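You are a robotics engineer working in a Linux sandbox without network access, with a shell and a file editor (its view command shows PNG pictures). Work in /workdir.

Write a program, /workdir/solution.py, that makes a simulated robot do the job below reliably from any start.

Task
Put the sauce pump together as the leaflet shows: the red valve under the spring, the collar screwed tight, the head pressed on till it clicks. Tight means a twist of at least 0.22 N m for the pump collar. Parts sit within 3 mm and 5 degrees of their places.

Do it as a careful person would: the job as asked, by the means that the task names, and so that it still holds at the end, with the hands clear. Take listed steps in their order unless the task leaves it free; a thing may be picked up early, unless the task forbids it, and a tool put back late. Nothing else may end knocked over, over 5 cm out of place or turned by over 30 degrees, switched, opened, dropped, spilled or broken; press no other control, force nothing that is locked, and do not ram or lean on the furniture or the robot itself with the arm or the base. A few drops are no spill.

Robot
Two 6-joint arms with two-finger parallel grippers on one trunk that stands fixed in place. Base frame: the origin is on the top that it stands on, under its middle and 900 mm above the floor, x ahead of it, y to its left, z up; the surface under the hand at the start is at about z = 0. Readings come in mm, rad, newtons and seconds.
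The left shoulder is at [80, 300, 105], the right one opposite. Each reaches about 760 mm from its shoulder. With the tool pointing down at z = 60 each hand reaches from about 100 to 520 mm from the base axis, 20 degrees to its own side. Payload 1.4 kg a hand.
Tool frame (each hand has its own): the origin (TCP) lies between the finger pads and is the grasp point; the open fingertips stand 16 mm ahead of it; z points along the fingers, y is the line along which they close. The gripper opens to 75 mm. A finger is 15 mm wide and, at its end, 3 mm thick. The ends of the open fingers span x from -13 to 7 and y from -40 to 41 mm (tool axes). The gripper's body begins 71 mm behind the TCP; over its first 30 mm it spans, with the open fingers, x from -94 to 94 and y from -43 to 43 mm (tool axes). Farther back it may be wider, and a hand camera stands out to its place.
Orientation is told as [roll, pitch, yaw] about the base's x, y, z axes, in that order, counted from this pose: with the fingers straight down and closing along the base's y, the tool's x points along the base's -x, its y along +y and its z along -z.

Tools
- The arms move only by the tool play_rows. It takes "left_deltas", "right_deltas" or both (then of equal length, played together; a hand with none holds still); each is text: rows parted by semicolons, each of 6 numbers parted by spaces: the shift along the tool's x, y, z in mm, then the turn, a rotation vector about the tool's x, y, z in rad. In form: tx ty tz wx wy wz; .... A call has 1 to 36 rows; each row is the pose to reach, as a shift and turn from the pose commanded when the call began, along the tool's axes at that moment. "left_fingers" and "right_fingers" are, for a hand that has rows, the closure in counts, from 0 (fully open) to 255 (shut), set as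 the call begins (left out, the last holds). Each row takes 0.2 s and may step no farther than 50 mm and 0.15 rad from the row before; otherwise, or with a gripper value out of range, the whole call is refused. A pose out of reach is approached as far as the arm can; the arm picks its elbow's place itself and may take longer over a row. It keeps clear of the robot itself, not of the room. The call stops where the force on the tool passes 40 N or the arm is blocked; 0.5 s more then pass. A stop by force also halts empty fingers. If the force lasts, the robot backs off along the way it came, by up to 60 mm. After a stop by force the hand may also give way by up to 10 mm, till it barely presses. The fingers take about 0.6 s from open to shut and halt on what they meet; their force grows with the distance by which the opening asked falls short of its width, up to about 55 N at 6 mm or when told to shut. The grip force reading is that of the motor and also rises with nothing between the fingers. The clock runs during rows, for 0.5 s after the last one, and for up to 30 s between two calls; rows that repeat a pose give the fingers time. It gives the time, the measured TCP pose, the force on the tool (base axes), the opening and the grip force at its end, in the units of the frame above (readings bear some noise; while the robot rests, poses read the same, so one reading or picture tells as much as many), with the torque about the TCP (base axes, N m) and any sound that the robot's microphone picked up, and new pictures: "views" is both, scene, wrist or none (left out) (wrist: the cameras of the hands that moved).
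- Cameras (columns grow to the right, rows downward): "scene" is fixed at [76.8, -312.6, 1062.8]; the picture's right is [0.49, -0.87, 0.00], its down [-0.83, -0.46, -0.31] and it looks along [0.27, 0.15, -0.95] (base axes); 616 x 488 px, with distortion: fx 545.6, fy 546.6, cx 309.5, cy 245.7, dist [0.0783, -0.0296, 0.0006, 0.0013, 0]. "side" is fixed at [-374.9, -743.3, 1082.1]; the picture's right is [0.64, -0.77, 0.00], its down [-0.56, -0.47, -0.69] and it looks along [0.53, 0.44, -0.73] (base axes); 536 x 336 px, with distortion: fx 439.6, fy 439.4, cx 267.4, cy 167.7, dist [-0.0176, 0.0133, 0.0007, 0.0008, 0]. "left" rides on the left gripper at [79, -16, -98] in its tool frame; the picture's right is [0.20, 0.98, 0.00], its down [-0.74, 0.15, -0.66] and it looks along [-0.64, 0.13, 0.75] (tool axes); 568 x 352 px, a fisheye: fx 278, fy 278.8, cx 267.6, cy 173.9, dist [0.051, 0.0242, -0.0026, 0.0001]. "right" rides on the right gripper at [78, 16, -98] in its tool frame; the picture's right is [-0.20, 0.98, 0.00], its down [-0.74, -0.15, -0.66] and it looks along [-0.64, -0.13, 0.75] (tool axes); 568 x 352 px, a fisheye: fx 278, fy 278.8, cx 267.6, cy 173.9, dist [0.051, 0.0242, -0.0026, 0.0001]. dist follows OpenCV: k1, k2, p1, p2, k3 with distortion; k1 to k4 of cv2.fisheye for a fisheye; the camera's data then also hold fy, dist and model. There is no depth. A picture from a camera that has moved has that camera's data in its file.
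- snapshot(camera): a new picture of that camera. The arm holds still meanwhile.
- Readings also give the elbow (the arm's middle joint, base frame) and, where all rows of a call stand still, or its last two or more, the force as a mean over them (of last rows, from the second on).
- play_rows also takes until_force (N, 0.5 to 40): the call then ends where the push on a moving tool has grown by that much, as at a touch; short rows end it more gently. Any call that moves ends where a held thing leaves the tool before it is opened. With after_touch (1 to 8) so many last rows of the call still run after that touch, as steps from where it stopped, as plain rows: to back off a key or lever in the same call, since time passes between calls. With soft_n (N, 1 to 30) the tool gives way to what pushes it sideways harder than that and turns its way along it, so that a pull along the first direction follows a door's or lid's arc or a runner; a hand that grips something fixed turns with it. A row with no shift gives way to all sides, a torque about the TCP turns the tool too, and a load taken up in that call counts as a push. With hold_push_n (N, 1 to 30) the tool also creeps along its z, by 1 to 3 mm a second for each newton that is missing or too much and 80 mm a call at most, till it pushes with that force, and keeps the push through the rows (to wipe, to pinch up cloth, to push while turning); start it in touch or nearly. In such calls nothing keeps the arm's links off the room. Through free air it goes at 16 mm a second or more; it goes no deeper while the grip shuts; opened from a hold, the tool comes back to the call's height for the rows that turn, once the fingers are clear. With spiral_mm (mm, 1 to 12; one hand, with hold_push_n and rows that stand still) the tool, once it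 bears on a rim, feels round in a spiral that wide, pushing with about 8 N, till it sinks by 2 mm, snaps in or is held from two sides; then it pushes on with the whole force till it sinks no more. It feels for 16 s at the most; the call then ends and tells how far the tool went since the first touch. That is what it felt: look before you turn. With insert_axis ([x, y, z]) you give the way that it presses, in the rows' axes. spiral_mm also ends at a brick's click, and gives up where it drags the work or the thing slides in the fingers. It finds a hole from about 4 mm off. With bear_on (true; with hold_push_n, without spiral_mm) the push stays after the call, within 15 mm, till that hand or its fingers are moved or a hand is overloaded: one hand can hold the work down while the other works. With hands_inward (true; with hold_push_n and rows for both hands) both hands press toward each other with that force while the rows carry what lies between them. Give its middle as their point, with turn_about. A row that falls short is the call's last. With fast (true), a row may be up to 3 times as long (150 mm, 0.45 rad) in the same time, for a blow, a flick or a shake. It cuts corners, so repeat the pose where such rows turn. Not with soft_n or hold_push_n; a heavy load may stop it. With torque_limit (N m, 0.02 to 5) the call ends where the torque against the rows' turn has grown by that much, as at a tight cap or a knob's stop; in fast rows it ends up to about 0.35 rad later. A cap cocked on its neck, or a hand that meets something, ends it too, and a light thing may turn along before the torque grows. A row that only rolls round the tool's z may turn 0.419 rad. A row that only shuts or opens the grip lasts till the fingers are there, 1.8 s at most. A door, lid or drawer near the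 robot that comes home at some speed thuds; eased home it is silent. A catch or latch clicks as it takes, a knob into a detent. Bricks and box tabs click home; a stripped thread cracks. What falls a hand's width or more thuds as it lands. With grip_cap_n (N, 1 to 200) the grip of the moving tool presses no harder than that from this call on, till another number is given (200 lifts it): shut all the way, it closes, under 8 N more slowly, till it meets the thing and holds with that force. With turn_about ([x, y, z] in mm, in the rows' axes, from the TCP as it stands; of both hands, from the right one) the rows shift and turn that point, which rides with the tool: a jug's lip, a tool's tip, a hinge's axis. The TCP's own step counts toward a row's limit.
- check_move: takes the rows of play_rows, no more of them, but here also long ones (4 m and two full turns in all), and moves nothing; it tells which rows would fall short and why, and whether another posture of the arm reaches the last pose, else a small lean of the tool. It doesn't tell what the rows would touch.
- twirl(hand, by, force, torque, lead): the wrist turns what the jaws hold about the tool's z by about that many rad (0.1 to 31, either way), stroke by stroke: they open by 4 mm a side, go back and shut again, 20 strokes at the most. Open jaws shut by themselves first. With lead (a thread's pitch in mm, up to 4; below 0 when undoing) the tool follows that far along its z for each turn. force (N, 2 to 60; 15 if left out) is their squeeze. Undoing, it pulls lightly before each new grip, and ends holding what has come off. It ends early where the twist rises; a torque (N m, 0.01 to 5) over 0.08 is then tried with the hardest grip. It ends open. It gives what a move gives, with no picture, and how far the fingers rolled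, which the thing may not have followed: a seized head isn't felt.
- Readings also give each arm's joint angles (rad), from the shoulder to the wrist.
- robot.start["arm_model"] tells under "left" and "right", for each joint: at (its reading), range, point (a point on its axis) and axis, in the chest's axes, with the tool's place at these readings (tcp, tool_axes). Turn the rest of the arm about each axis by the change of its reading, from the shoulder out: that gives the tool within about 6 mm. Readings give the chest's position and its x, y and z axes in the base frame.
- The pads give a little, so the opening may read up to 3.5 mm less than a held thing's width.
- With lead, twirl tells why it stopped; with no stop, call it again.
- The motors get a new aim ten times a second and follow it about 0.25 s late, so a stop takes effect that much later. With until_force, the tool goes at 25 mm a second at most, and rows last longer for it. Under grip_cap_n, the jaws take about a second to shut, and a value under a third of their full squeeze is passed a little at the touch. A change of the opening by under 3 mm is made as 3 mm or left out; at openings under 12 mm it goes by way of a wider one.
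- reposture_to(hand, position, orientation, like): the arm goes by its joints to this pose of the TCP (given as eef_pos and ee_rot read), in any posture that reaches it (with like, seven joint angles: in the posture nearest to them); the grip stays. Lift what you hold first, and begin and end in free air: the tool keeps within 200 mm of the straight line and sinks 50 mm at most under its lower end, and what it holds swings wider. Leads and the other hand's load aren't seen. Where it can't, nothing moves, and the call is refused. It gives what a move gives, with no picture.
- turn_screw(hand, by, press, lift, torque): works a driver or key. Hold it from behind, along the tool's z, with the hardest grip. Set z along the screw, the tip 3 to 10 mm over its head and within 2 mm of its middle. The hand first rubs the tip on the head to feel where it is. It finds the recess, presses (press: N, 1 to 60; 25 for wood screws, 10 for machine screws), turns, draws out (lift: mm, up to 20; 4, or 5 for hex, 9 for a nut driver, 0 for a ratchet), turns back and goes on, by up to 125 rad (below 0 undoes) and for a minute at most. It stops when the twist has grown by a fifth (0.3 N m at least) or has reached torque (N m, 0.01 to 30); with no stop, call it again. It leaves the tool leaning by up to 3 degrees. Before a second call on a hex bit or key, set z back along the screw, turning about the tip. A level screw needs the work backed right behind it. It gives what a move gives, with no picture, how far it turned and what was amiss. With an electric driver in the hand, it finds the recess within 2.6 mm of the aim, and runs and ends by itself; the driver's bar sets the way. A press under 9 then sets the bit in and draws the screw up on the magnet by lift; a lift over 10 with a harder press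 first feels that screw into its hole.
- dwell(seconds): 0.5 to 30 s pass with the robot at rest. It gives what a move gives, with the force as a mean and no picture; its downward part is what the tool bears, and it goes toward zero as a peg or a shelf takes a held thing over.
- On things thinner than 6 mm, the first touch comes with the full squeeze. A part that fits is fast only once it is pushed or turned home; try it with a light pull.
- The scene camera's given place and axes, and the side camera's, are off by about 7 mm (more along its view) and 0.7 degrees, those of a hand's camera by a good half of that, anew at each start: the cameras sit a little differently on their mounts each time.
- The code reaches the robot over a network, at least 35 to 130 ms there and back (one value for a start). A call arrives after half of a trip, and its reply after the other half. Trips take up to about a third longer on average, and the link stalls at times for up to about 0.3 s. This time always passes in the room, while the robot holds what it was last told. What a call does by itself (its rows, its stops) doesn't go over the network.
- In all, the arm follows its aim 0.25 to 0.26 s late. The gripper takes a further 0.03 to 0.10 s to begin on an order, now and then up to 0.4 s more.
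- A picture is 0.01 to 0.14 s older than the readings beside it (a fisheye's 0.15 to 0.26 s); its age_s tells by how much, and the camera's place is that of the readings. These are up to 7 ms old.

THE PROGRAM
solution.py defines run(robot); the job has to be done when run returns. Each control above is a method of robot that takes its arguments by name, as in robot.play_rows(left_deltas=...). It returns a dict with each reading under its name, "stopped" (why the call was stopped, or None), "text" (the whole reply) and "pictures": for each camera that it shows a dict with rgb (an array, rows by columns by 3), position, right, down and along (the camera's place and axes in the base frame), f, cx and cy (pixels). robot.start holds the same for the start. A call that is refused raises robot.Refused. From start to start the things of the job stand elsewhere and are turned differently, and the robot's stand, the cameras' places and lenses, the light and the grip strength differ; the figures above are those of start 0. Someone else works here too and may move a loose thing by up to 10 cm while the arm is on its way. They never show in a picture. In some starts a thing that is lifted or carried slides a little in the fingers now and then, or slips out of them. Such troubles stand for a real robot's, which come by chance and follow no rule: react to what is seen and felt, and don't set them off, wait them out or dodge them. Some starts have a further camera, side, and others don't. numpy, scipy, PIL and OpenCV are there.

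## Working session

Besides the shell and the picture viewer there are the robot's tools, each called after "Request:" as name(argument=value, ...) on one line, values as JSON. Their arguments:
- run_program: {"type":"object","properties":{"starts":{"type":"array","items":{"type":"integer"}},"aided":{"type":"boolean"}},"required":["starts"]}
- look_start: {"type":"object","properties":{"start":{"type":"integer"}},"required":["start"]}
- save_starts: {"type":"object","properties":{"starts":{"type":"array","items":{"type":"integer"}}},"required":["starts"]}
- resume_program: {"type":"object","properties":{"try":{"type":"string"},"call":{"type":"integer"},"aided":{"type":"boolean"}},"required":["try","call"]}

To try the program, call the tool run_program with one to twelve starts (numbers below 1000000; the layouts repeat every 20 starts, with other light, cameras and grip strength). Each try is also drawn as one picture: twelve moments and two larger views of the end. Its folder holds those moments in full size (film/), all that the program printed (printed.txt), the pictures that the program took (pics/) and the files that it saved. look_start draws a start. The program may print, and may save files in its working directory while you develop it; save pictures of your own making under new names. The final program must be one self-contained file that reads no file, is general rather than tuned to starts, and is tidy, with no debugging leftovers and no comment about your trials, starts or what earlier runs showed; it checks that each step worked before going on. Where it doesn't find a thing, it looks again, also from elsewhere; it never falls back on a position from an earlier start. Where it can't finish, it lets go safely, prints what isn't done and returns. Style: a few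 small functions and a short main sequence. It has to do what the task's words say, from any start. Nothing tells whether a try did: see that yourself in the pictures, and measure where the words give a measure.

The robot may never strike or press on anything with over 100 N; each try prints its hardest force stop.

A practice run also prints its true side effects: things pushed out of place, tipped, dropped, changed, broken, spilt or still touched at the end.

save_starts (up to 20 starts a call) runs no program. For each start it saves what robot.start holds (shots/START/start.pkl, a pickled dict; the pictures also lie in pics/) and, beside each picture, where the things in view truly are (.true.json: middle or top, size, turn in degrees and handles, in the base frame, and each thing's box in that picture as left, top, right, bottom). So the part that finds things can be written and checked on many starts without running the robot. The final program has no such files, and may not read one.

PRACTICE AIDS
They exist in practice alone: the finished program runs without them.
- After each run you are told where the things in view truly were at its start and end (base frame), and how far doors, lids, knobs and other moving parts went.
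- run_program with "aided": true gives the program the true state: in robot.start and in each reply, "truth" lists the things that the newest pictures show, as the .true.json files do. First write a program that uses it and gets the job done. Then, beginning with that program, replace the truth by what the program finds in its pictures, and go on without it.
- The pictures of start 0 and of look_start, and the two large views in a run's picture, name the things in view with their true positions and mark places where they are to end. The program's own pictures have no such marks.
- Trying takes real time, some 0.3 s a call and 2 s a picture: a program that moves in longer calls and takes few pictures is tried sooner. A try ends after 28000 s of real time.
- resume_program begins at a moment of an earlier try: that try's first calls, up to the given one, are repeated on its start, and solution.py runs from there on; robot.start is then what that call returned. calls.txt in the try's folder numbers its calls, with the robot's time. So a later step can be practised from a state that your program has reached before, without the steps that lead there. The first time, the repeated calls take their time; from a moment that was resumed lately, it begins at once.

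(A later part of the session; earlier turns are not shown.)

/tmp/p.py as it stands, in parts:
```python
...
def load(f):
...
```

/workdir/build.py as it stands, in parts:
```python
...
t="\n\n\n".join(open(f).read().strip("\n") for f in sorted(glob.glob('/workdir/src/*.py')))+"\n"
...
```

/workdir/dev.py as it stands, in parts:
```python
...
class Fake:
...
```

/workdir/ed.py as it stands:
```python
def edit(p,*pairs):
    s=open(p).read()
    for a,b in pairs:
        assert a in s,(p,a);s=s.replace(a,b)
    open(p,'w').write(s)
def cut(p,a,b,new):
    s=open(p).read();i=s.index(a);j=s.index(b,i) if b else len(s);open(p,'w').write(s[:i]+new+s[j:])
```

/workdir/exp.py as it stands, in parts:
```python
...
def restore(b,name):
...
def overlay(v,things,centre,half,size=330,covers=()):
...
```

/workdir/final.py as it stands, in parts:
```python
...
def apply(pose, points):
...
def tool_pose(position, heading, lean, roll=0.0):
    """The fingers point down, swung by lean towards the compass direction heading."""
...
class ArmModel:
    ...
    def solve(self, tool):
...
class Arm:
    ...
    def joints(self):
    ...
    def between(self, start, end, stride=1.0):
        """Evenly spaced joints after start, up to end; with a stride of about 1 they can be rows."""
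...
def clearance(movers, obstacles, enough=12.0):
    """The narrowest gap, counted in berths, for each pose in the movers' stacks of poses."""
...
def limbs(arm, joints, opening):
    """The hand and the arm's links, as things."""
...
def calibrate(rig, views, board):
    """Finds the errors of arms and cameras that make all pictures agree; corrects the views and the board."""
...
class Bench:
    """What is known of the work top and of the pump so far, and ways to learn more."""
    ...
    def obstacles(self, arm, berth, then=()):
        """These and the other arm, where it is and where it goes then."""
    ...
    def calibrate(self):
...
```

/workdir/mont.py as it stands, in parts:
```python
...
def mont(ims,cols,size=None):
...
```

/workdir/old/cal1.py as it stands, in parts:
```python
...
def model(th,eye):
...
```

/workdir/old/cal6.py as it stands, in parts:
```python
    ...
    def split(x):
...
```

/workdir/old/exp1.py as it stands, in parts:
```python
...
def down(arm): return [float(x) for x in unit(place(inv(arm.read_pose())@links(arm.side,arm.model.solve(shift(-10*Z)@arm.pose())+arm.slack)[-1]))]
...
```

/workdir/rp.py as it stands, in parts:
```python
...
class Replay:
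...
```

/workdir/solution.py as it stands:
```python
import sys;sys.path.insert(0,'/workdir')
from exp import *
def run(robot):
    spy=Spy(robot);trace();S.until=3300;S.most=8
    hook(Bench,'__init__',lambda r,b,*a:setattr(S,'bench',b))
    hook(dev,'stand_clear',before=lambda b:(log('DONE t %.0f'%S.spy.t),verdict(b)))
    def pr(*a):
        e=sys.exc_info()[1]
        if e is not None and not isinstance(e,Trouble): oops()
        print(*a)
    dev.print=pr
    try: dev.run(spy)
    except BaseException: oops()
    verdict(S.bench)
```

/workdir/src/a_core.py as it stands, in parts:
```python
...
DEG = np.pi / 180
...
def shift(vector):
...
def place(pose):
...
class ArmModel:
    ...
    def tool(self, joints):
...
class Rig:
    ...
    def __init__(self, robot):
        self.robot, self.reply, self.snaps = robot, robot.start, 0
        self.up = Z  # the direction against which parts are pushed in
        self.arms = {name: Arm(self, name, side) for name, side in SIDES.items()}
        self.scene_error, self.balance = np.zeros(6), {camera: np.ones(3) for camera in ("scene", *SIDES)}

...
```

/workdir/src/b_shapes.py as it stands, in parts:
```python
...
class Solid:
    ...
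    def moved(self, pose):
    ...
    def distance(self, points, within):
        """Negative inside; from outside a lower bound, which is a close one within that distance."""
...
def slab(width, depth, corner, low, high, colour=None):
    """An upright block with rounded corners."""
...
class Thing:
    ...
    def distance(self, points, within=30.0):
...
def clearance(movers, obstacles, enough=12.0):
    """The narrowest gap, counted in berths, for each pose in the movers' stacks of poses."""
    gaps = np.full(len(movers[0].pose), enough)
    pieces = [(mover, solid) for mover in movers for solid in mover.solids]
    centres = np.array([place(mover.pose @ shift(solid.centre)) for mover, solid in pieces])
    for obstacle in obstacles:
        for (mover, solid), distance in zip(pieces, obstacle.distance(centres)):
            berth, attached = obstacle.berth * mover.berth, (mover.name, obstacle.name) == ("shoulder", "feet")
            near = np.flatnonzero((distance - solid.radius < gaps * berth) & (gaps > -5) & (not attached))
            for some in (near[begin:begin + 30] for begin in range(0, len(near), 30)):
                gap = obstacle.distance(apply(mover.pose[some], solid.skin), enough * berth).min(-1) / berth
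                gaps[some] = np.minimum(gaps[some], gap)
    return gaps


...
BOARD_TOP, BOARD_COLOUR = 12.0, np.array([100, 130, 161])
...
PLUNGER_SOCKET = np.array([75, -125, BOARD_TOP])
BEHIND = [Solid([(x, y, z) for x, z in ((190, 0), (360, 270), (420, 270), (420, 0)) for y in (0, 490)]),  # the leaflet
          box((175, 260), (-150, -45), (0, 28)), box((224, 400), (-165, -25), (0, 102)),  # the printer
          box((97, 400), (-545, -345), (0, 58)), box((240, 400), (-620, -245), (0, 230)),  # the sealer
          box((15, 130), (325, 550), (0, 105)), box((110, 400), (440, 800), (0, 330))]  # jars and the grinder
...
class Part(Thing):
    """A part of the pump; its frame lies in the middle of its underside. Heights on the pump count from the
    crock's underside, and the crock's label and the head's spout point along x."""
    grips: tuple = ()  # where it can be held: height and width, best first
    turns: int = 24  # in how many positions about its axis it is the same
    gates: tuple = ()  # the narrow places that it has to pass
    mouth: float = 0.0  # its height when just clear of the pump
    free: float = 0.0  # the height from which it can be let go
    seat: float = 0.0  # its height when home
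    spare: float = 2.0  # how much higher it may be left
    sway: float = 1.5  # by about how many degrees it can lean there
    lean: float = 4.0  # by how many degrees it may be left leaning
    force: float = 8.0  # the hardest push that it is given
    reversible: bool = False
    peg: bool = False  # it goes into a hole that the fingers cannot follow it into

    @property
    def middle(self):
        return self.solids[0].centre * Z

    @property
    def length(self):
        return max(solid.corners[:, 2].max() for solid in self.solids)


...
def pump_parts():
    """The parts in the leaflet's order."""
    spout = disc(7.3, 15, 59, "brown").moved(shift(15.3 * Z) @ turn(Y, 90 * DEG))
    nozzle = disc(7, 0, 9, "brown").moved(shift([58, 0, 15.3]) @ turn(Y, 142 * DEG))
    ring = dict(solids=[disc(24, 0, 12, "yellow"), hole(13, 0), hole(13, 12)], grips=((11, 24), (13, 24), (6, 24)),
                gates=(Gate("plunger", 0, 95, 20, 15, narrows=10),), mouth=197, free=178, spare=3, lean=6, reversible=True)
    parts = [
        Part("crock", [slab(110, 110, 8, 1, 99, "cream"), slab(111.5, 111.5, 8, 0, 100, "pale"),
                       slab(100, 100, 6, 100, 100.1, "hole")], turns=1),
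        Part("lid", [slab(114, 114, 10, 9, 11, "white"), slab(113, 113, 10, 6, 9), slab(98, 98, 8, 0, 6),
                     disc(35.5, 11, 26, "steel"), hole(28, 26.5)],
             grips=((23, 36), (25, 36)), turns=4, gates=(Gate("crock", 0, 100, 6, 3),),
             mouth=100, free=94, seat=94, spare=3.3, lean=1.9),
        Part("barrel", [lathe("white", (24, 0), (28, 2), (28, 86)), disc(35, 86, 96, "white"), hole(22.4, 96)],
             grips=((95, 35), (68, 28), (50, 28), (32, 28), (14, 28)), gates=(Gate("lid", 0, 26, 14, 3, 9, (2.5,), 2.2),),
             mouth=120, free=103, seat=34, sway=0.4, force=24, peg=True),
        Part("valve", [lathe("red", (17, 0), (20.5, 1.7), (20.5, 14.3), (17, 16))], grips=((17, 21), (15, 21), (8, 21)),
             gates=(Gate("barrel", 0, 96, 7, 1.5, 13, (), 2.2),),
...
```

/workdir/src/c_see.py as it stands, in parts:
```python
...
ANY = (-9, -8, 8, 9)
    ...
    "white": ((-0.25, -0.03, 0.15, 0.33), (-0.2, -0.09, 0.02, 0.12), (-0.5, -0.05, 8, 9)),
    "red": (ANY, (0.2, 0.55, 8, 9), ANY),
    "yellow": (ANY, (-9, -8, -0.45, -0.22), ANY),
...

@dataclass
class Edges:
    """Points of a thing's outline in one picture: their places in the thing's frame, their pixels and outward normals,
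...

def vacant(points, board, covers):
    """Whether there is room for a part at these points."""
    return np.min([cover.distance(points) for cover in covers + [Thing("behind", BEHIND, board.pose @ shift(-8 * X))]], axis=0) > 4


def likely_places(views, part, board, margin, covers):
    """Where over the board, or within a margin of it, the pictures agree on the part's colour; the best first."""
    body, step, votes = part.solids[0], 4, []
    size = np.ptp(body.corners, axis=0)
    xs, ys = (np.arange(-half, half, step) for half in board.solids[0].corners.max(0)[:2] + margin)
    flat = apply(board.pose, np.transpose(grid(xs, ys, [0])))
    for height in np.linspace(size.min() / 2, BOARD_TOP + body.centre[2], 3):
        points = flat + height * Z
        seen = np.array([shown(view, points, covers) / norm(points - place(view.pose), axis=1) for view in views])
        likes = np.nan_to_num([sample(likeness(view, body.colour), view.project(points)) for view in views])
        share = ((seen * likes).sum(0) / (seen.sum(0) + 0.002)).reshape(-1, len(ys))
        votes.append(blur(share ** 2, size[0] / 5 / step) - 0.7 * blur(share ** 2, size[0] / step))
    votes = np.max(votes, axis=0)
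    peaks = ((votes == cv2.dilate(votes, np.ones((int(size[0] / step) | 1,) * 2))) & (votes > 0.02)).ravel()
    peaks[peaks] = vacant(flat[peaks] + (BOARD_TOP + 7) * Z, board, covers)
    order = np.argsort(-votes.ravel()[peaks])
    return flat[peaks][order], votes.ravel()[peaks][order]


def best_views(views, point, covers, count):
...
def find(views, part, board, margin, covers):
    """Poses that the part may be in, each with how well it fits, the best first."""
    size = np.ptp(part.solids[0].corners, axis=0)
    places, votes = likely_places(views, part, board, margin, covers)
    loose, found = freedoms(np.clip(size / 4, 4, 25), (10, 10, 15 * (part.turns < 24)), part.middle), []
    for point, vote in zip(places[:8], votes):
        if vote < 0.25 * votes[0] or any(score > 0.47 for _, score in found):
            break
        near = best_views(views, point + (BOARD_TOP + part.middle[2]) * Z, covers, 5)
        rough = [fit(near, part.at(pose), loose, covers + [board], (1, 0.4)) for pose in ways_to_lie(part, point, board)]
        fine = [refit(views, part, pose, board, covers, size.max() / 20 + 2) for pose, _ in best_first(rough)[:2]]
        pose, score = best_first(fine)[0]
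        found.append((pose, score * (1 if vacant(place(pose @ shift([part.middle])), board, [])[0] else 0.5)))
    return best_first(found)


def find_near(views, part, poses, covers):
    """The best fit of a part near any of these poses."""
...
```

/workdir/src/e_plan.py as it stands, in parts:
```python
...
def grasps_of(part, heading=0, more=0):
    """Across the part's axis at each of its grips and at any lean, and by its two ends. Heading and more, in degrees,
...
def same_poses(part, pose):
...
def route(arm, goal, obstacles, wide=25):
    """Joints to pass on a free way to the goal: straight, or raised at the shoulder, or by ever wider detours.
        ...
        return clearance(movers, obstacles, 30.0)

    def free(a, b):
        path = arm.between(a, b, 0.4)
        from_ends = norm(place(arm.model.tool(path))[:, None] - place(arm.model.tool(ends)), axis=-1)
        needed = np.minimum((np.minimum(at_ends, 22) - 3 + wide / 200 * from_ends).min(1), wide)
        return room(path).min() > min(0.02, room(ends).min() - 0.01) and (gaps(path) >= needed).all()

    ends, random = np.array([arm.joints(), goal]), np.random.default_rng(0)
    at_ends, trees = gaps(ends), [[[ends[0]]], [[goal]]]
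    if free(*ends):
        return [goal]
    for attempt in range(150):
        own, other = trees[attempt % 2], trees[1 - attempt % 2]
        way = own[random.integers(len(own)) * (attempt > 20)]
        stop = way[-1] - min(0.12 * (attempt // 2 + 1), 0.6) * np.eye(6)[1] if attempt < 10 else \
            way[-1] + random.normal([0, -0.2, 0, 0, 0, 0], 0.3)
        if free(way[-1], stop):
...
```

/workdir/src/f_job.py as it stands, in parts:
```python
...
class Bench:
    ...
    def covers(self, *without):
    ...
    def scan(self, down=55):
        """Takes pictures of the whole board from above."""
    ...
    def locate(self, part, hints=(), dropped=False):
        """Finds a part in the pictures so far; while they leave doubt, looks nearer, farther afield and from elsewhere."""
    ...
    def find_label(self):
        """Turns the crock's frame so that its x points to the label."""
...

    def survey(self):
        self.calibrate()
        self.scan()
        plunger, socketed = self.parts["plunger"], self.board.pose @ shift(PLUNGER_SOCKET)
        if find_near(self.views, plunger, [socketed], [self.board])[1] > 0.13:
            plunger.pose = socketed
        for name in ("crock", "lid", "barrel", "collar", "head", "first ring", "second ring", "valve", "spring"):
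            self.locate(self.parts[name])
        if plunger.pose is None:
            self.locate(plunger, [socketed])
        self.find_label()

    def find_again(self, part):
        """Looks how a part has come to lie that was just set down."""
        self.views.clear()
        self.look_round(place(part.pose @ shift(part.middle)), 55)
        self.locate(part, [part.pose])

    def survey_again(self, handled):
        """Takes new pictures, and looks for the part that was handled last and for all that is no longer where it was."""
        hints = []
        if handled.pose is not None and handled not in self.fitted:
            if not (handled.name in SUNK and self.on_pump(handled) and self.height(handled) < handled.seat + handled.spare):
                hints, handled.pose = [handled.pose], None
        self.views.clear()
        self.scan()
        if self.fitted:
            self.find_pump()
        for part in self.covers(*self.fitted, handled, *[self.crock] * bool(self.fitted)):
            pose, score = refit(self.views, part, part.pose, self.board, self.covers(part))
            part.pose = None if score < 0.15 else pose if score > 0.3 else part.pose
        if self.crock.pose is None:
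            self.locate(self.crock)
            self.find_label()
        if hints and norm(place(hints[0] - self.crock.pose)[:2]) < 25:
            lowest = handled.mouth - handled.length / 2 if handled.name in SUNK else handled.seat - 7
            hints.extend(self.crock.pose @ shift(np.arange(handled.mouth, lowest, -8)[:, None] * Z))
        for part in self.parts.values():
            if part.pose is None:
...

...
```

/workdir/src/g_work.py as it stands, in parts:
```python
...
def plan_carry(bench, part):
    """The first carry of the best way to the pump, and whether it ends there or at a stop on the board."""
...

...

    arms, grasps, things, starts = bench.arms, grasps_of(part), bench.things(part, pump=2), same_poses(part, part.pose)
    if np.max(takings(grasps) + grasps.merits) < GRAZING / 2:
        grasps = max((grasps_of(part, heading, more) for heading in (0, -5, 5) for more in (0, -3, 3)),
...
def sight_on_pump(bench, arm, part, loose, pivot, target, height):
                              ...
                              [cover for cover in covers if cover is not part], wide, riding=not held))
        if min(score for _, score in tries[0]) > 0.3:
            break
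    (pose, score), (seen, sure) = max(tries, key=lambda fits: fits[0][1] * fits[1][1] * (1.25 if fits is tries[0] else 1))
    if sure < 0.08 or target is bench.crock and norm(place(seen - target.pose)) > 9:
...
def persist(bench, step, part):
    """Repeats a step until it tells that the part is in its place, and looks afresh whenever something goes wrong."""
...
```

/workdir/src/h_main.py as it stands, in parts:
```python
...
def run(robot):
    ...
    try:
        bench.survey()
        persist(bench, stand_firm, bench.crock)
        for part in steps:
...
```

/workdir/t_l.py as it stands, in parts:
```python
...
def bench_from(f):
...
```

View /workdir/runs/052_start244/pics/056_scene.png

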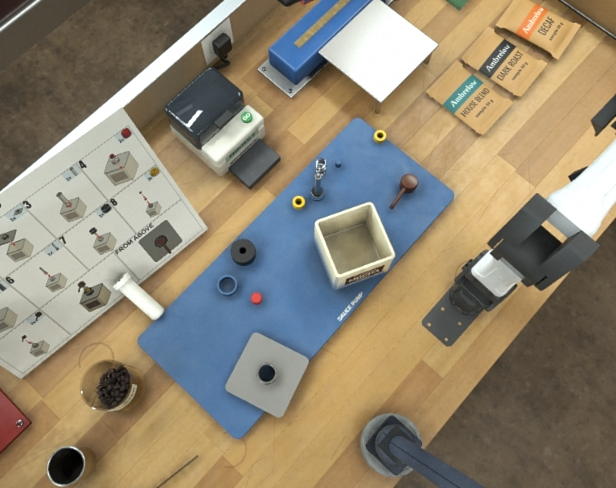

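```bash
cd /workdir && cat > v.py <<'EOF'
from rp import *
from t_l import bench_from
r=Replay('052_start244');b=Bench(r)
b.calibrate();arm=b.arms[0]
goal=arm.model.solve(tool_pose([330,150,260],0,25*DEG))
path=arm.between(arm.joints(),goal)
for o in b.obstacles(arm,1.3):
    g=[(m.name,round(float(clearance([m],[o],30.).min()),1)) for m in limbs(arm,path,75)]
    g=[x for x in g if x[1]<30]
    if g: print('  ',o.name,g)
b,st=bench_from('052_start332/l0330_valve');p=b.parts['valve'];t=st['truth']['foot valve']['centre']
print(t,apply(inv(b.board.pose),np.array([t])),st['pre']['valve'][:3,3],st['hints'])
V=best_views(b.views,np.array(t),[],4)
cv2.imwrite('v/a.jpg',mont([overlay(v,[],t,90,330) for v in V],4))
EOF
python v.py
```

```text
   behind [('palm', 13.2)]
   unknown [('shoulder', -32.1)]
[523.0, 58.0, 8.0] [[188.32 127.87   8.  ]] [496.88 134.7   -0.2 ] [array([[  1.  ,   0.  ,  -0.  , 496.88],
       [ -0.  ,   1.  ,  -0.  , 134.7 ],
       [  0.  ,   0.  ,   1.  ,  -0.2 ],
       [  0.  ,   0.  ,   0.  ,   1.  ]])]
```

View /workdir/v/a.jpg

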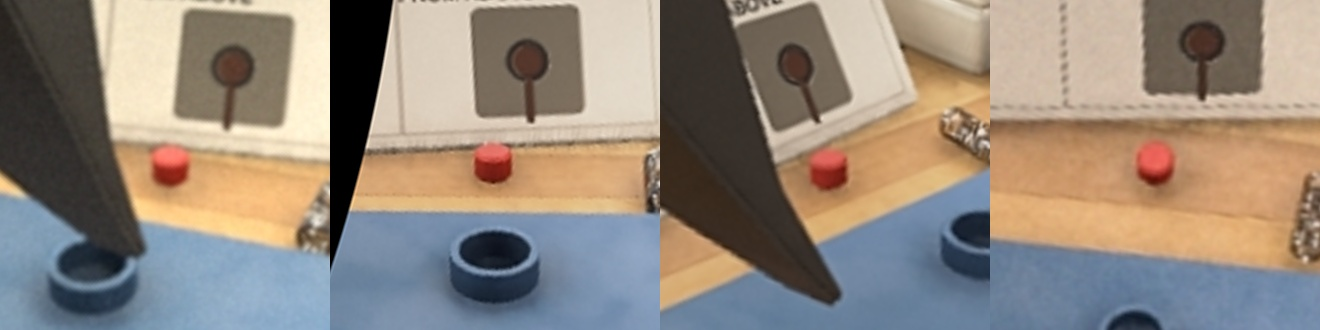

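```bash
cd /workdir && cat > p1.py <<'EOF'
from ed import *
edit('src/b_shapes.py',
('''            berth, attached = obstacle.berth * mover.berth, (mover.name, obstacle.name) == ("shoulder", "feet")
''','''            berth, attached = obstacle.berth * mover.berth, mover.name == "shoulder" and obstacle.name in ("feet", "unknown")
'''),
('''@dataclass
class Gate:''','''def giving_way(thing, part):
    """The thing with each of its solids moved back by as little as it takes to be clear of the part."""
    points = apply(inv(thing.pose) @ part.pose, part.solids[0].skin)
    moves = [far * way for far in range(0, 60, 3) for way in (X, Y, -Y)]
    return replace(thing, solids=[next((solid.moved(shift(move)) for move in moves if solid.distance(points - move, 30).min() > 8), solid)
                                  for solid in thing.solids])


@dataclass
class Gate:'''),
('''    peg: bool = False  # it goes into a hole that the fingers cannot follow it into
''','''    peg: bool = False  # it goes into a hole that the fingers cannot follow it into
    last: np.ndarray = None  # where it was before it was lost sight of
'''))
edit('src/c_see.py',
('''def vacant(points, board, covers):
    """Whether there is room for a part at these points."""
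    return np.min([cover.distance(points) for cover in covers + [Thing("behind", BEHIND, board.pose @ shift(-8 * X))]], axis=0) > 4
''','''def odds(part, points, board):
    """How likely a part is at these points: less so among the things behind the board, and far from where it last was."""
    among = Thing("behind", BEHIND, board.pose @ shift(-8 * X)).distance(points) < 4
    if part.last is None:
        return np.where(among, 0.5, 1)
    return np.where(norm((points - part.last)[:, :2], axis=1) < 130, np.where(among, 0.85, 1), np.where(among, 0.4, 0.8))
'''),
('''    peaks[peaks] = vacant(flat[peaks] + (BOARD_TOP + 7) * Z, board, covers)
''','''    points = flat[peaks] + (BOARD_TOP + 7) * Z
    peaks[peaks] = np.all([odds(part, points, board) > 0.6, *(cover.distance(points) > 4 for cover in covers)], axis=0)
'''),
('''score * (1 if vacant(place(pose @ shift([part.middle])), board, [])[0] else 0.5)))''','''score * odds(part, place(pose @ shift([part.middle])), board)[0]))'''))
edit('src/e_plan.py',
('''    ends, random = np.array([arm.joints(), goal]), np.random.default_rng(0)
''','''    ends, random = np.array([arm.joints(), goal]), arm.rig.random
'''))
edit('src/a_core.py',
('''        self.robot, self.reply, self.snaps = robot, robot.start, 0
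''','''        self.robot, self.reply, self.snaps, self.random = robot, robot.start, 0, np.random.default_rng(0)
'''))
edit('src/f_job.py',
('''    def survey(self):
        self.calibrate()
        self.scan()
        plunger, socketed = self.parts["plunger"], self.board.pose @ shift(PLUNGER_SOCKET)
        if find_near(self.views, plunger, [socketed], [self.board])[1] > 0.13:
            plunger.pose = socketed
        for name in ("crock", "lid", "barrel", "collar", "head", "first ring", "second ring", "valve", "spring"):
            self.locate(self.parts[name])
        if plunger.pose is None:
            self.locate(plunger, [socketed])
        self.find_label()
''','''    def survey(self, crock):
        """Finds the crock and all parts."""
        self.scan()
        plunger, socketed = self.parts["plunger"], self.board.pose @ shift(PLUNGER_SOCKET)
        if find_near(self.views, plunger, [socketed], [self.board])[1] > 0.13:
            plunger.pose = socketed
        for name in (crock.name, "lid", "barrel", "collar", "head", "first ring", "second ring", "valve", "spring", "plunger"):
            if self.parts[name].pose is None:
                self.locate(self.parts[name], [socketed] * (name == "plunger"))
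        self.find_label()
        return True
'''),
('''        hints = []
        if handled.pose is not None and handled not in self.fitted:
''','''        hints = []
        for part in self.covers():
            part.last = place(part.pose)
        if handled.pose is not None and handled not in self.fitted:
'''),
('''        """Looks how a part has come to lie that was just set down."""
        self.views.clear()
''','''        """Looks how a part has come to lie that was just set down."""
        part.last = place(part.pose)
        self.views.clear()
'''))
edit('src/g_work.py',
('''    arms, grasps, things, starts = bench.arms, grasps_of(part), bench.things(part, pump=2), same_poses(part, part.pose)
''','''    arms, grasps, starts = bench.arms, grasps_of(part), same_poses(part, part.pose)
    things = [giving_way(thing, part) if thing.name == "behind" else thing for thing in bench.things(part, pump=2)]
'''))
edit('src/h_main.py',
('''        bench.survey()
''','''        bench.calibrate()
        persist(bench, Bench.survey, bench.crock)
'''))
EOF
python p1.py; grep -n "vacant" src/*.py *.py | head
cat > v.py <<'EOF'
from rp import *
from t_l import bench_from
r=Replay('052_start244');b=Bench(r)
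b.calibrate();arm=b.arms[0]
goal=arm.model.solve(tool_pose([330,150,260],0,25*DEG))
t0=time.time();print(np.round(route(arm,goal,b.obstacles(arm,1.3)),2),time.time()-t0)
for f in('l0330','l0487','l0687'):
    b2,st=bench_from('052_start332/%s_valve'%f);p=b2.parts['valve'];p.pose=None;p.last=np.array([496.9,134.7,0]);t0=time.time()
    for m in(90,220):
        F=find(b2.views,p,b2.board,m,b2.covers());print(f,m,[(place(q).round().tolist(),round(float(s),2)) for q,s in F[:4]],time.time()-t0)
b2,st=bench_from('052_start332/l0330_valve')
b=Bench(Fake(pickle.load(open('shots/12/start.pkl','rb'))));restore(b,'runs/052_start332/l0330_valve.pkl');p=b.parts['valve'];p.pose=shift([523,58,0])
c,ok=plan_carry(b,p);print(c.score,ok,c.arm.name,np.arccos(-c.tool[2,2])/DEG,(c.start@c.tool).round(2))
EOF
python v.py
```

```text
final.py:958:def vacant(points, board, covers):
final.py:977:    peaks[peaks] = vacant(flat[peaks] + (BOARD_TOP + 7) * Z, board, covers)
final.py:1026:        found.append((pose, score * (1 if vacant(place(pose @ shift([part.middle])), board, [])[0] else 0.5)))
p1.py:22:('''def vacant(points, board, covers):
p1.py:32:('''    peaks[peaks] = vacant(flat[peaks] + (BOARD_TOP + 7) * Z, board, covers)
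p1.py:36:('''score * (1 if vacant(place(pose @ shift([part.middle])), board, [])[0] else 0.5)))''','''score * odds(part, place(pose @ shift([part.middle])), board)[0]))'''))
[[-1.57 -0.3   1.54  1.36  1.57  0.  ]
 [ 0.57  0.03  1.24  1.45  1.79  0.52]] 0.09764933586120605
l0330 90 [([524.0, 48.0, 8.0], 0.28)] 1.1523480415344238
l0330 220 [([526.0, 59.0, -0.0], 0.29), ([245.0, 400.0, 9.0], 0.17), ([258.0, 458.0, 10.0], 0.1)] 3.1659934520721436
l0487 90 [([521.0, 58.0, -0.0], 0.28)] 1.0792341232299805
l0487 220 [([529.0, 53.0, 9.0], 0.27), ([253.0, 399.0, 10.0], 0.16), ([278.0, 457.0, 19.0], 0.14), ([242.0, 427.0, 10.0], 0.11)] 3.1974785327911377
l0687 90 [([523.0, 56.0, -0.0], 0.35)] 1.1719279289245605
l0687 220 [([523.0, 56.0, -0.0], 0.34), ([260.0, 395.0, -0.0], 0.2), ([273.0, 439.0, 10.0], 0.2)] 3.1988627910614014
14.431425 True left 35.00000000000002 [[ -0.71   0.5    0.5  518.32]
 [  0.41   0.87  -0.29  60.7 ]
 [ -0.57   0.    -0.82  22.98]
 [  0.     0.     0.     1.  ]]
```

```bash
cd /workdir && cat t_s.py; ls runs/052_start241/*lid*; grep -n "sight crock" runs/052_start241/log.txt | cut -c1-170 | head -30; du -sh runs; df -h . | tail -1
```

```text
# replay saved sights: python t_s.py eval [filter] | python t_s.py run n n ...
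from exp import *
from t_corp import corpus
def load(f):
    d=pickle.load(open('/workdir/runs/%s.pkl'%f,'rb'));V=[mkview(v) for v in d['views']]
    b=Bench.__new__(Bench);b.parts=pump_parts();b.crock=b.parts['crock'];b.views=V
    for n,p in d['poses'].items(): b.parts[n].pose=p
    b.fitted=[b.parts[n] for n in d['fitted']];return b,V,d
hook(dev,'fit_pair',lambda r,V,*a,**k:S.R.append(r))
def redo(f,pic=False):
    b,V,d=load(f);part=b.parts[d['part']];tool=V[0].hands[V[0].camera][0];held=d['gate'] is not None;S.R=[]
    arm=type('A',(),dict(name=0,hold=d['hold'],load=part if held else None,pose=lambda s:tool))()
    dev.both_views=lambda *a:list(V);dev.watch=lambda *a:0;ok=''
    try: dev.sight(b,arm,part.gates[d['gate']],**d['k']) if held else dev.inspect(b,arm,part)
    except Trouble as e: ok=str(e)
    im=None
    if pic:
        t=b.parts[part.gates[d['gate']].target] if held else b.parts[part.gates[-1].target];m,_,cov=landmark(b,t);cov=[c for c in cov if c is not part]
        c=place(t.pose@shift(part.gates[d['gate']].other*Z))+5*Z if held else place(part.pose@shift(part.length*Z/2))
        V[1].move_to(S.cam)
        im=mont([overlay(v,[part,m],c,80 if part.name=='lid' else 46 if held else 70,300,cov) for v in V],2)
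    return b,part,d,ok,im
_mv=View.move_to
def mv(v,p): S.cam=v.pose;_mv(v,p)
View.move_to=mv
def one(c):
    t0=time.process_time()
    try: b,p,d,ok,_=redo(c['f'])
    except IndexError: return None
    L=inv(b.crock.pose)@p.pose;e=centre(p)-place(b.crock.pose)-[0,0,p.length/2]-c['T']
    if p.name=='head': e-=24*p.pose[:3,0]
    m=re.search(r'at \[(.*?)\] t([\d.]+)',c['line'])
    return dict(c,part=p.name,gate=d['gate'],ent=bool(d['k']),e=e,tilt=tilt(p.pose)/DEG,ok=ok,sc=[[round(float(s),2) for _,s in r] for r in S.R],cpu=time.process_time()-t0,old=m and float(m[2]))
import re
if __name__=='__main__':
    if sys.argv[1]=='eval':
        from multiprocessing import Pool
        C=[c for c in corpus() if re.search(sys.argv[2],c['f'])];N=sys.argv[3].split(',') if len(sys.argv)>3 else None
        def keep(c):
            d=pickle.load(open('runs/'+c['f']+'.pkl','rb'));return (N is None or d['part'].split()[-1] in N) and (d['gate'] is None)==('INSP' in os.environ)
        R=[r for r in Pool(2).map(one,[c for c in C if keep(c)],4) if r];pickle.dump(R,open('v/eval.pkl','wb'))
        for k in sorted({(r['part'],r['gate'],r['ent']) for r in R},key=str):
            Q=[r for r in R if (r['part'],r['gate'],r['ent'])==k];E=np.array([r['e'] for r in Q]);xy=norm(E[:,:2],axis=1);dt=np.array([r['tilt']-r['t'] for r in Q])
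            print(k,len(Q),'xy med %.1f p90 %.1f max %.1f | z mean %.1f sd %.1f | tilt med %.1f max %.1f | trouble %d wide %d cpu %.1f'%(np.median(xy),np.quantile(xy,.9),xy.max(),E[:,2].mean(),E[:,2].std(),np.median(abs(dt)),abs(dt).max(),sum(bool(r['ok']) for r in Q),sum(len(r['sc'])>1 for r in Q),np.mean([r['cpu'] for r in Q])))
    else:
        I=[]
        for n in sys.argv[2:]:
            f=n if '/' in n else sys.argv[1]+'/s%04d'%int(n);b,p,d,ok,im=redo(f,True);I.append(im);print(f,p.name,[[round(float(s),2) for _,s in r] for r in S.R],ok)
        cv2.imwrite('v/a.jpg',mont(I,2))
runs/052_start241/b0091_lid.pkl
runs/052_start241/l0407_lid.pkl
runs/052_start241/s0108_lid.jpg
runs/052_start241/s0112_lid.jpg
runs/052_start241/s0115_lid.jpg
runs/052_start241/s0118_lid.jpg
runs/052_start241/s0136_lid.jpg
runs/052_start241/s0141_lid.jpg
runs/052_start241/s0160_lid.jpg
runs/052_start241/s0165_lid.jpg
runs/052_start241/s0168_lid.jpg
runs/052_start241/s0171_lid.jpg
runs/052_start241/s0174_lid.jpg
runs/052_start241/s0196_lid.jpg
runs/052_start241/s0201_lid.jpg
runs/052_start241/s0204_lid.jpg
runs/052_start241/s0207_lid.jpg
runs/052_start241/s0228_lid.jpg
runs/052_start241/s0233_lid.jpg
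runs/052_start241/s0236_lid.jpg
runs/052_start241/s0257_lid.jpg
runs/052_start241/s0262_lid.jpg
runs/052_start241/s0265_lid.jpg
runs/052_start241/s0268_lid.jpg
runs/052_start241/s0271_lid.jpg
runs/052_start241/s0292_lid.jpg
runs/052_start241/s0297_lid.jpg
runs/052_start241/s0300_lid.jpg
runs/052_start241/s0303_lid.jpg
runs/052_start241/s0325_lid.jpg
runs/052_start241/s0330_lid.jpg
runs/052_start241/s0334_lid.jpg
runs/052_start241/s0337_lid.jpg
runs/052_start241/s0356_lid.jpg
runs/052_start241/s0423_lid.jpg
runs/052_start241/s0427_lid.jpg
runs/052_start241/s0430_lid.jpg
runs/052_start241/s0439_lid.jpg
runs/052_start241/s0452_lid.jpg
31: 108    sight crock 0.42/0.57 at [ 6.7  0.9 14.3] t1.4 y-179.9 dp [-0.  -0.5  1.7] dt [ 1.2 -1.2 -0.1] TRUE [ -7.  -2. 113.] t1 dy0 
33: 112    sight crock 0.40/0.55 at [-2.7  1.   4.6] t0.3 y179.5 dp [ 0.  -0.1 -0.1] dt [-1.7  0.9  0.1] TRUE [  2.  -1. 104.] t1 dy0 
35: 115    sight crock 0.39/0.57 at [-3.7 -2.8  2.9] t0.9 y179.4 dp [ 0.3 -0.1  0. ] dt [-2.2 -4.1  0.2] TRUE [  0.  -2. 103.] t1 dy0 
37: 118    sight crock 0.39/0.63 at [ 0.2 -1.2  6. ] t0.8 y179.7 dp [-0.  -0.1  0.3] dt [-0.5 -0.9  0.2] TRUE [ -5.  -4. 106.] t2 dy0 
44: 136     sight crock 0.45/0.49 at [-0.8 -5.8 -0.6] t3.4 y178.5 dp [-0.7 -0.6 -0.7] dt [-1.1 -0.   0.1] TRUE [-4.  1. 99.] t3 dy-1 L [-4.  1. 99.] t3 dy-1
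47: 141    sight crock 0.40/0.59 at [-0.1  0.5  4.1] t0.5 y178.6 dp [-0.3 -0.2 -0. ] dt [0.6 0.3 0.2] TRUE [ -4.  -6. 104.] t1 dy-1 
54: 160     sight crock 0.41/0.62 at [-6.3 -0.3 -1.1] t0.7 y178.6 dp [-0.3 -0.2  0.6] dt [4.8 2.3 0.1] TRUE [ 5. -1. 99.] t2 dy-1 L [ 5. -1. 99.] t2 dy-1
57: 165    sight crock 0.41/0.55 at [-2.3 -2.5  4.7] t0.8 y-179.2 dp [ 0.1 -0.1 -0.3] dt [-2.9 -1.4  0.1] TRUE [ -1.  -1. 105.] t1 dy1 
59: 168    sight crock 0.44/0.55 at [-0.6 -2.5  4.6] t0.6 y-178.9 dp [0.2 0.1 0.3] dt [-0.7 -1.4  0.1] TRUE [ -4.  -3. 105.] t1 dy2 
61: 171    sight crock 0.43/0.56 at [-0.7 -2.2  5.2] t0.7 y-178.6 dp [ 0.  -0.3  0.5] dt [ 0.  -0.8  0.1] TRUE [ -4.  -4. 105.] t1 dy1 
63: 174    sight crock 0.44/0.61 at [-0.  -0.6  3.6] t0.8 y-179.4 dp [ 0.1 -0.3  0.4] dt [-0.8 -1.9  0. ] TRUE [ -5.  -7. 104.] t1 dy1 
70: 196     sight crock 0.39/0.61 at [-12.2   4.    1.4] t0.7 y179.6 dp [-0.5 -0.3  0.3] dt [4.  4.7 0.1] TRUE [ 11.  -7. 102.] t0 dy0 L [ 11.  -7. 102.] t0 dy0
73: 201    sight crock 0.40/0.62 at [-1.4  1.8  4.5] t0.4 y178.0 dp [-0.  -0.2  0.1] dt [-1.5  0.7  0.2] TRUE [  0.  -4. 105.] t1 dy-2 
75: 204    sight crock 0.43/0.56 at [-2.2 -2.   3.7] t0.6 y179.0 dp [0.3 0.1 0.3] dt [-2.6 -2.5  0. ] TRUE [ -3.  -4. 104.] t1 dy-1 
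77: 207    sight crock 0.43/0.56 at [ 0.2 -0.   5.7] t0.8 y178.9 dp [ 0.  -0.3  0.4] dt [ 0.6 -1.1  0. ] TRUE [ -5.  -6. 106.] t2 dy-1 
84: 228     sight crock 0.39/0.54 at [-5.6 -4.4 -0.5] t0.8 y176.5 dp [-0.6 -0.5  0. ] dt [ 1.1  2.4 -0.1] TRUE [  2.   1. 100.] t0 dy-4 L [  2.   1. 100.] t0 dy-4
87: 233    sight crock 0.43/0.51 at [-1.8 -2.8  4. ] t0.7 y-179.3 dp [ 0.4 -0.3 -0.2] dt [-0.6 -1.3  0.1] TRUE [ -2.  -3. 104.] t0 dy1 
89: 236    sight crock 0.40/0.49 at [-0.8 -1.   5.7] t0.4 y-179.4 dp [ 0.1 -0.4  0.4] dt [-0.2 -0.7 -0. ] TRUE [ -3.  -5. 106.] t1 dy0 
96: 257     sight crock 0.38/0.58 at [-10.4   0.3  -0.7] t0.9 y179.4 dp [-0.4 -0.5  0.2] dt [ 3.5  3.5 -0. ] TRUE [  8.  -2. 100.] t0 dy0 L [  8.  -2. 100.] t0 dy0
99: 262    sight crock 0.38/0.49 at [-1.2 -0.9  4.4] t0.2 y178.3 dp [-0.2 -0.2  0.2] dt [-2.6 -0.5 -0.1] TRUE [ -2.  -2. 105.] t1 dy-2 
101: 265    sight crock 0.38/0.52 at [-1.3 -1.9  4.4] t0.5 y178.7 dp [0.3 0.  0. ] dt [-1.  -0.8  0.1] TRUE [ -3.  -3. 105.] t1 dy-2 
103: 268    sight crock 0.42/0.47 at [ 0.3 -2.6  5.2] t0.5 y178.7 dp [0.1 0.  0.3] dt [-0.5 -2.1  0. ] TRUE [ -6.  -4. 105.] t1 dy-1 
105: 271    sight crock 0.43/0.44 at [ 1.1 -0.1  4.4] t0.5 y178.7 dp [ 0.  -0.3  0.4] dt [-0.1  0.3  0.1] TRUE [ -6.  -6. 105.] t1 dy-2 
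112: 292     sight crock 0.44/0.46 at [-0.4 -1.9  1.5] t0.8 y178.5 dp [-0.2 -0.3  0.1] dt [ 1.2 -1.6  0. ] TRUE [ -5.  -5. 102.] t0 dy-2 L [ -5.  -5. 102.] t0 dy-2
115: 297    sight crock 0.41/0.47 at [-0.2 -0.5  4. ] t0.0 y-178.9 dp [ 0.  -0.   0.3] dt [-0.6 -0.6  0. ] TRUE [ -5.  -7. 105.] t1 dy1 
117: 300    sight crock 0.41/0.51 at [-1.   0.1  5.9] t0.2 y-179.0 dp [ 0.  -0.3  0.4] dt [0.3 0.2 0.1] TRUE [ -4.  -8. 106.] t1 dy1 
119: 303    sight crock 0.41/0.52 at [-0.1  1.8  5.3] t0.1 y-178.9 dp [ 0.2 -0.4  0.4] dt [0.6 0.4 0. ] TRUE [ -4.  -9. 106.] t1 dy1 
126: 325     sight crock 0.42/0.52 at [-5.4  3.6 -1.6] t1.4 y-179.8 dp [-0.6 -0.7  0.2] dt [0.5 0.3 0. ] TRUE [  1.  -9. 100.] t1 dy-1 L [  1.  -9. 100.] t1 dy-1
129: 330    sight crock 0.40/0.50 at [-2.5 -0.4  4.5] t0.6 y177.6 dp [-0.2 -0.4  0. ] dt [-1.   0.1  0. ] TRUE [ -2.  -7. 105.] t1 dy-3 
131: 334    sight crock 0.41/0.50 at [-0.8 -4.1  3.3] t0.2 y179.2 dp [ 0.1 -0.1  0. ] dt [-0.6 -1.8  0. ] TRUE [ -4.  -5. 104.] t1 dy-1 
17G	runs
/dev/vda        252G   19G   63G  23% /
```

```bash
cd /workdir && cat t_corp.py | head -20; echo BASE; timeout 250 python t_s.py eval '052_start241' lid; timeout 280 python t_s.py eval '05[0-2]_start(?!241)' lid
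```

```text
# corpus of sights with truth from the logs
import glob,re,os,pickle,numpy as np
def corpus():
    L=[]
    for d in sorted(glob.glob('/workdir/runs/0[3-9]*_start*')):
        if not os.path.exists(d+'/log.txt'): continue
        for l in open(d+'/log.txt'):
            m=re.match(r'\s*(\d+)\s+(sight|INSPECT).*?TRUE \[(.*?)\] t(\d+) dy(-?\d+)(?:.*?\[(.*?)\] t(\d+))?',l)
            if m and os.path.exists(d+'/s%04d.pkl'%int(m[1])):
                L.append(dict(f=d[14:]+'/s%04d'%int(m[1]),kind=m[2],T=np.array(m[3].split(),float),t=int(m[4]),dy=int(m[5]),line=l))
    return L
if __name__=='__main__':
    from collections import Counter
    C=Counter()
    for c in corpus():
        d=pickle.load(open('runs/'+c['f']+'.pkl','rb'));C[c['f'][:3],d['part'],d['gate'],bool(d['k'])]+=1
    for k,v in sorted(C.items(),key=str): print(k,v)
BASE
('lid', 0, False) 27 xy med 7.2 p90 9.2 max 10.3 | z mean -0.2 sd 0.5 | tilt med 0.5 max 1.7 | trouble 0 wide 0 cpu 0.6
('lid', 0, True) 9 xy med 5.0 p90 7.8 max 8.9 | z mean -0.5 sd 0.6 | tilt med 0.7 max 1.3 | trouble 0 wide 0 cpu 0.6
('lid', 0, False) 36 xy med 2.7 p90 4.8 max 6.8 | z mean 0.2 sd 0.7 | tilt med 0.6 max 1.8 | trouble 0 wide 1 cpu 0.6
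('lid', 0, True) 12 xy med 2.7 p90 4.8 max 7.1 | z mean 0.2 sd 0.7 | tilt med 0.8 max 1.6 | trouble 0 wide 1 cpu 0.6
```

```bash
cd /workdir && cp -r src old/src053 && cat > p1.py <<'EOF'
from ed import *
edit('src/c_see.py',('''    "red": (ANY,''','''    "grey": ((-0.25, -0.03, 0.15, 0.33), (-0.2, -0.09, 0.02, 0.12), (-1.0, -0.55, 8, 9)),
    "red": (ANY,'''))
edit('src/b_shapes.py',('slab(114, 114, 10, 9, 11, "white")','slab(114, 114, 10, 9, 11, "grey")'))
EOF
python p1.py; timeout 250 python t_s.py eval '052_start241' lid; timeout 280 python t_s.py eval '05[0-2]_start(?!241)' lid; python t_s.py 052_start241 118 174 303 334
```

```text
('lid', 0, False) 27 xy med 5.9 p90 9.2 max 10.3 | z mean -0.0 sd 0.5 | tilt med 0.7 max 1.7 | trouble 0 wide 0 cpu 0.6
('lid', 0, True) 9 xy med 4.2 p90 8.0 max 8.5 | z mean -0.5 sd 0.5 | tilt med 0.7 max 1.3 | trouble 0 wide 0 cpu 0.6
('lid', 0, False) 36 xy med 2.6 p90 4.6 max 6.6 | z mean 0.2 sd 0.7 | tilt med 0.7 max 1.7 | trouble 0 wide 3 cpu 0.5
('lid', 0, True) 12 xy med 2.7 p90 4.8 max 7.1 | z mean 0.2 sd 0.6 | tilt med 0.8 max 1.6 | trouble 0 wide 0 cpu 0.5
052_start241/s0118 lid [[0.36, 0.62]] 
052_start241/s0174 lid [[0.41, 0.6]] 
052_start241/s0303 lid [[0.39, 0.51]] 
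052_start241/s0334 lid [[0.38, 0.5]] 
```

View /workdir/v/a.jpg

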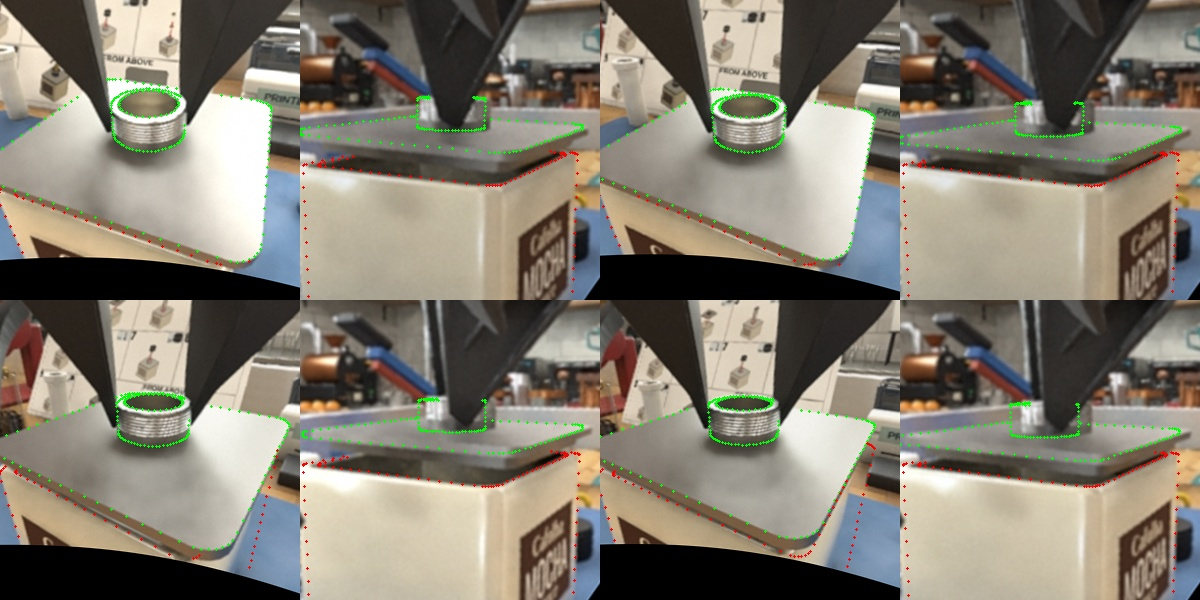

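```bash
cd /workdir && cp old/src053/*.py src/ && cat > p1.py <<'EOF'
from ed import *
edit('src/g_work.py',('''        if min(score for _, score in tries[0]) > 0.3:
''','''        if min(score for _, score in tries[0]) > 0.3 and part.name != "lid":
'''),('(1.25 if fits is tries[0] else 1)','(float(os.environ["BB"]) if fits is tries[0] else 1)'))
EOF
python p1.py; for B in 1.0; do export BB=$B; timeout 250 python t_s.py eval '052_start241' lid; timeout 280 python t_s.py eval '05[0-2]_start(?!241)' lid; done; python t_s.py 052_start241 118 174 303 334
```

```text
('lid', 0, False) 27 xy med 7.5 p90 9.4 max 10.3 | z mean -0.2 sd 0.5 | tilt med 0.5 max 1.7 | trouble 0 wide 27 cpu 0.9
('lid', 0, True) 9 xy med 5.2 p90 7.8 max 8.9 | z mean -0.6 sd 0.6 | tilt med 0.8 max 1.3 | trouble 0 wide 9 cpu 0.9
('lid', 0, False) 36 xy med 2.7 p90 4.9 max 6.9 | z mean 0.0 sd 1.1 | tilt med 0.6 max 4.1 | trouble 0 wide 36 cpu 1.0
('lid', 0, True) 12 xy med 2.4 p90 4.8 max 7.1 | z mean -0.3 sd 1.4 | tilt med 0.6 max 1.6 | trouble 0 wide 12 cpu 0.9
052_start241/s0118 lid [[0.39, 0.63], [0.42, 0.63]] 
052_start241/s0174 lid [[0.44, 0.61], [0.44, 0.6]] 
052_start241/s0303 lid [[0.41, 0.52], [0.4, 0.53]] 
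052_start241/s0334 lid [[0.41, 0.5], [0.41, 0.5]] 
```

```bash
cd /workdir && cp old/src053/*.py src/ && python build.py && cp final.py solution.py && python -c "
import ast,sys
s=open('solution.py').read();t=ast.parse(s)
names={n.id for n in ast.walk(t) if isinstance(n,ast.Name) and isinstance(n.ctx,ast.Load)}|{n.attr for n in ast.walk(t) if isinstance(n,ast.Attribute)}
for n in ast.walk(t):
    if isinstance(n,(ast.FunctionDef,ast.ClassDef)) and n.name not in names and not n.name.startswith('__'): print('unused',n.name)
for n in t.body:
    if isinstance(n,ast.Assign):
        for x in ast.walk(n.targets[0]):
            if isinstance(x,ast.Name) and x.id not in names: print('unused',x.id)
import solution,builtins
used={n.id for n in ast.walk(t) if isinstance(n,ast.Name) and isinstance(n.ctx,ast.Load)}
bound={n.id for n in ast.walk(t) if isinstance(n,ast.Name) and isinstance(n.ctx,ast.Store)}|{a.arg for n in ast.walk(t) if isinstance(n,ast.arguments) for a in n.args+n.kwonlyargs+[x for x in(n.vararg,n.kwarg) if x]}|{n.name for n in ast.walk(t) if isinstance(n,(ast.FunctionDef,ast.ExceptHandler))}
print('undefined',used-bound-set(dir(solution))-set(dir(builtins)))
print(len(s.split('\n')),max(map(len,s.split('\n'))))
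"; grep -n "open(\|pickle\|environ\|truth" solution.py
```

```text
unused ['_', '__init__', 'run']
undefined []
twice set()
2144 lines; longest 146 14
unused run
undefined set()
2144 146
```

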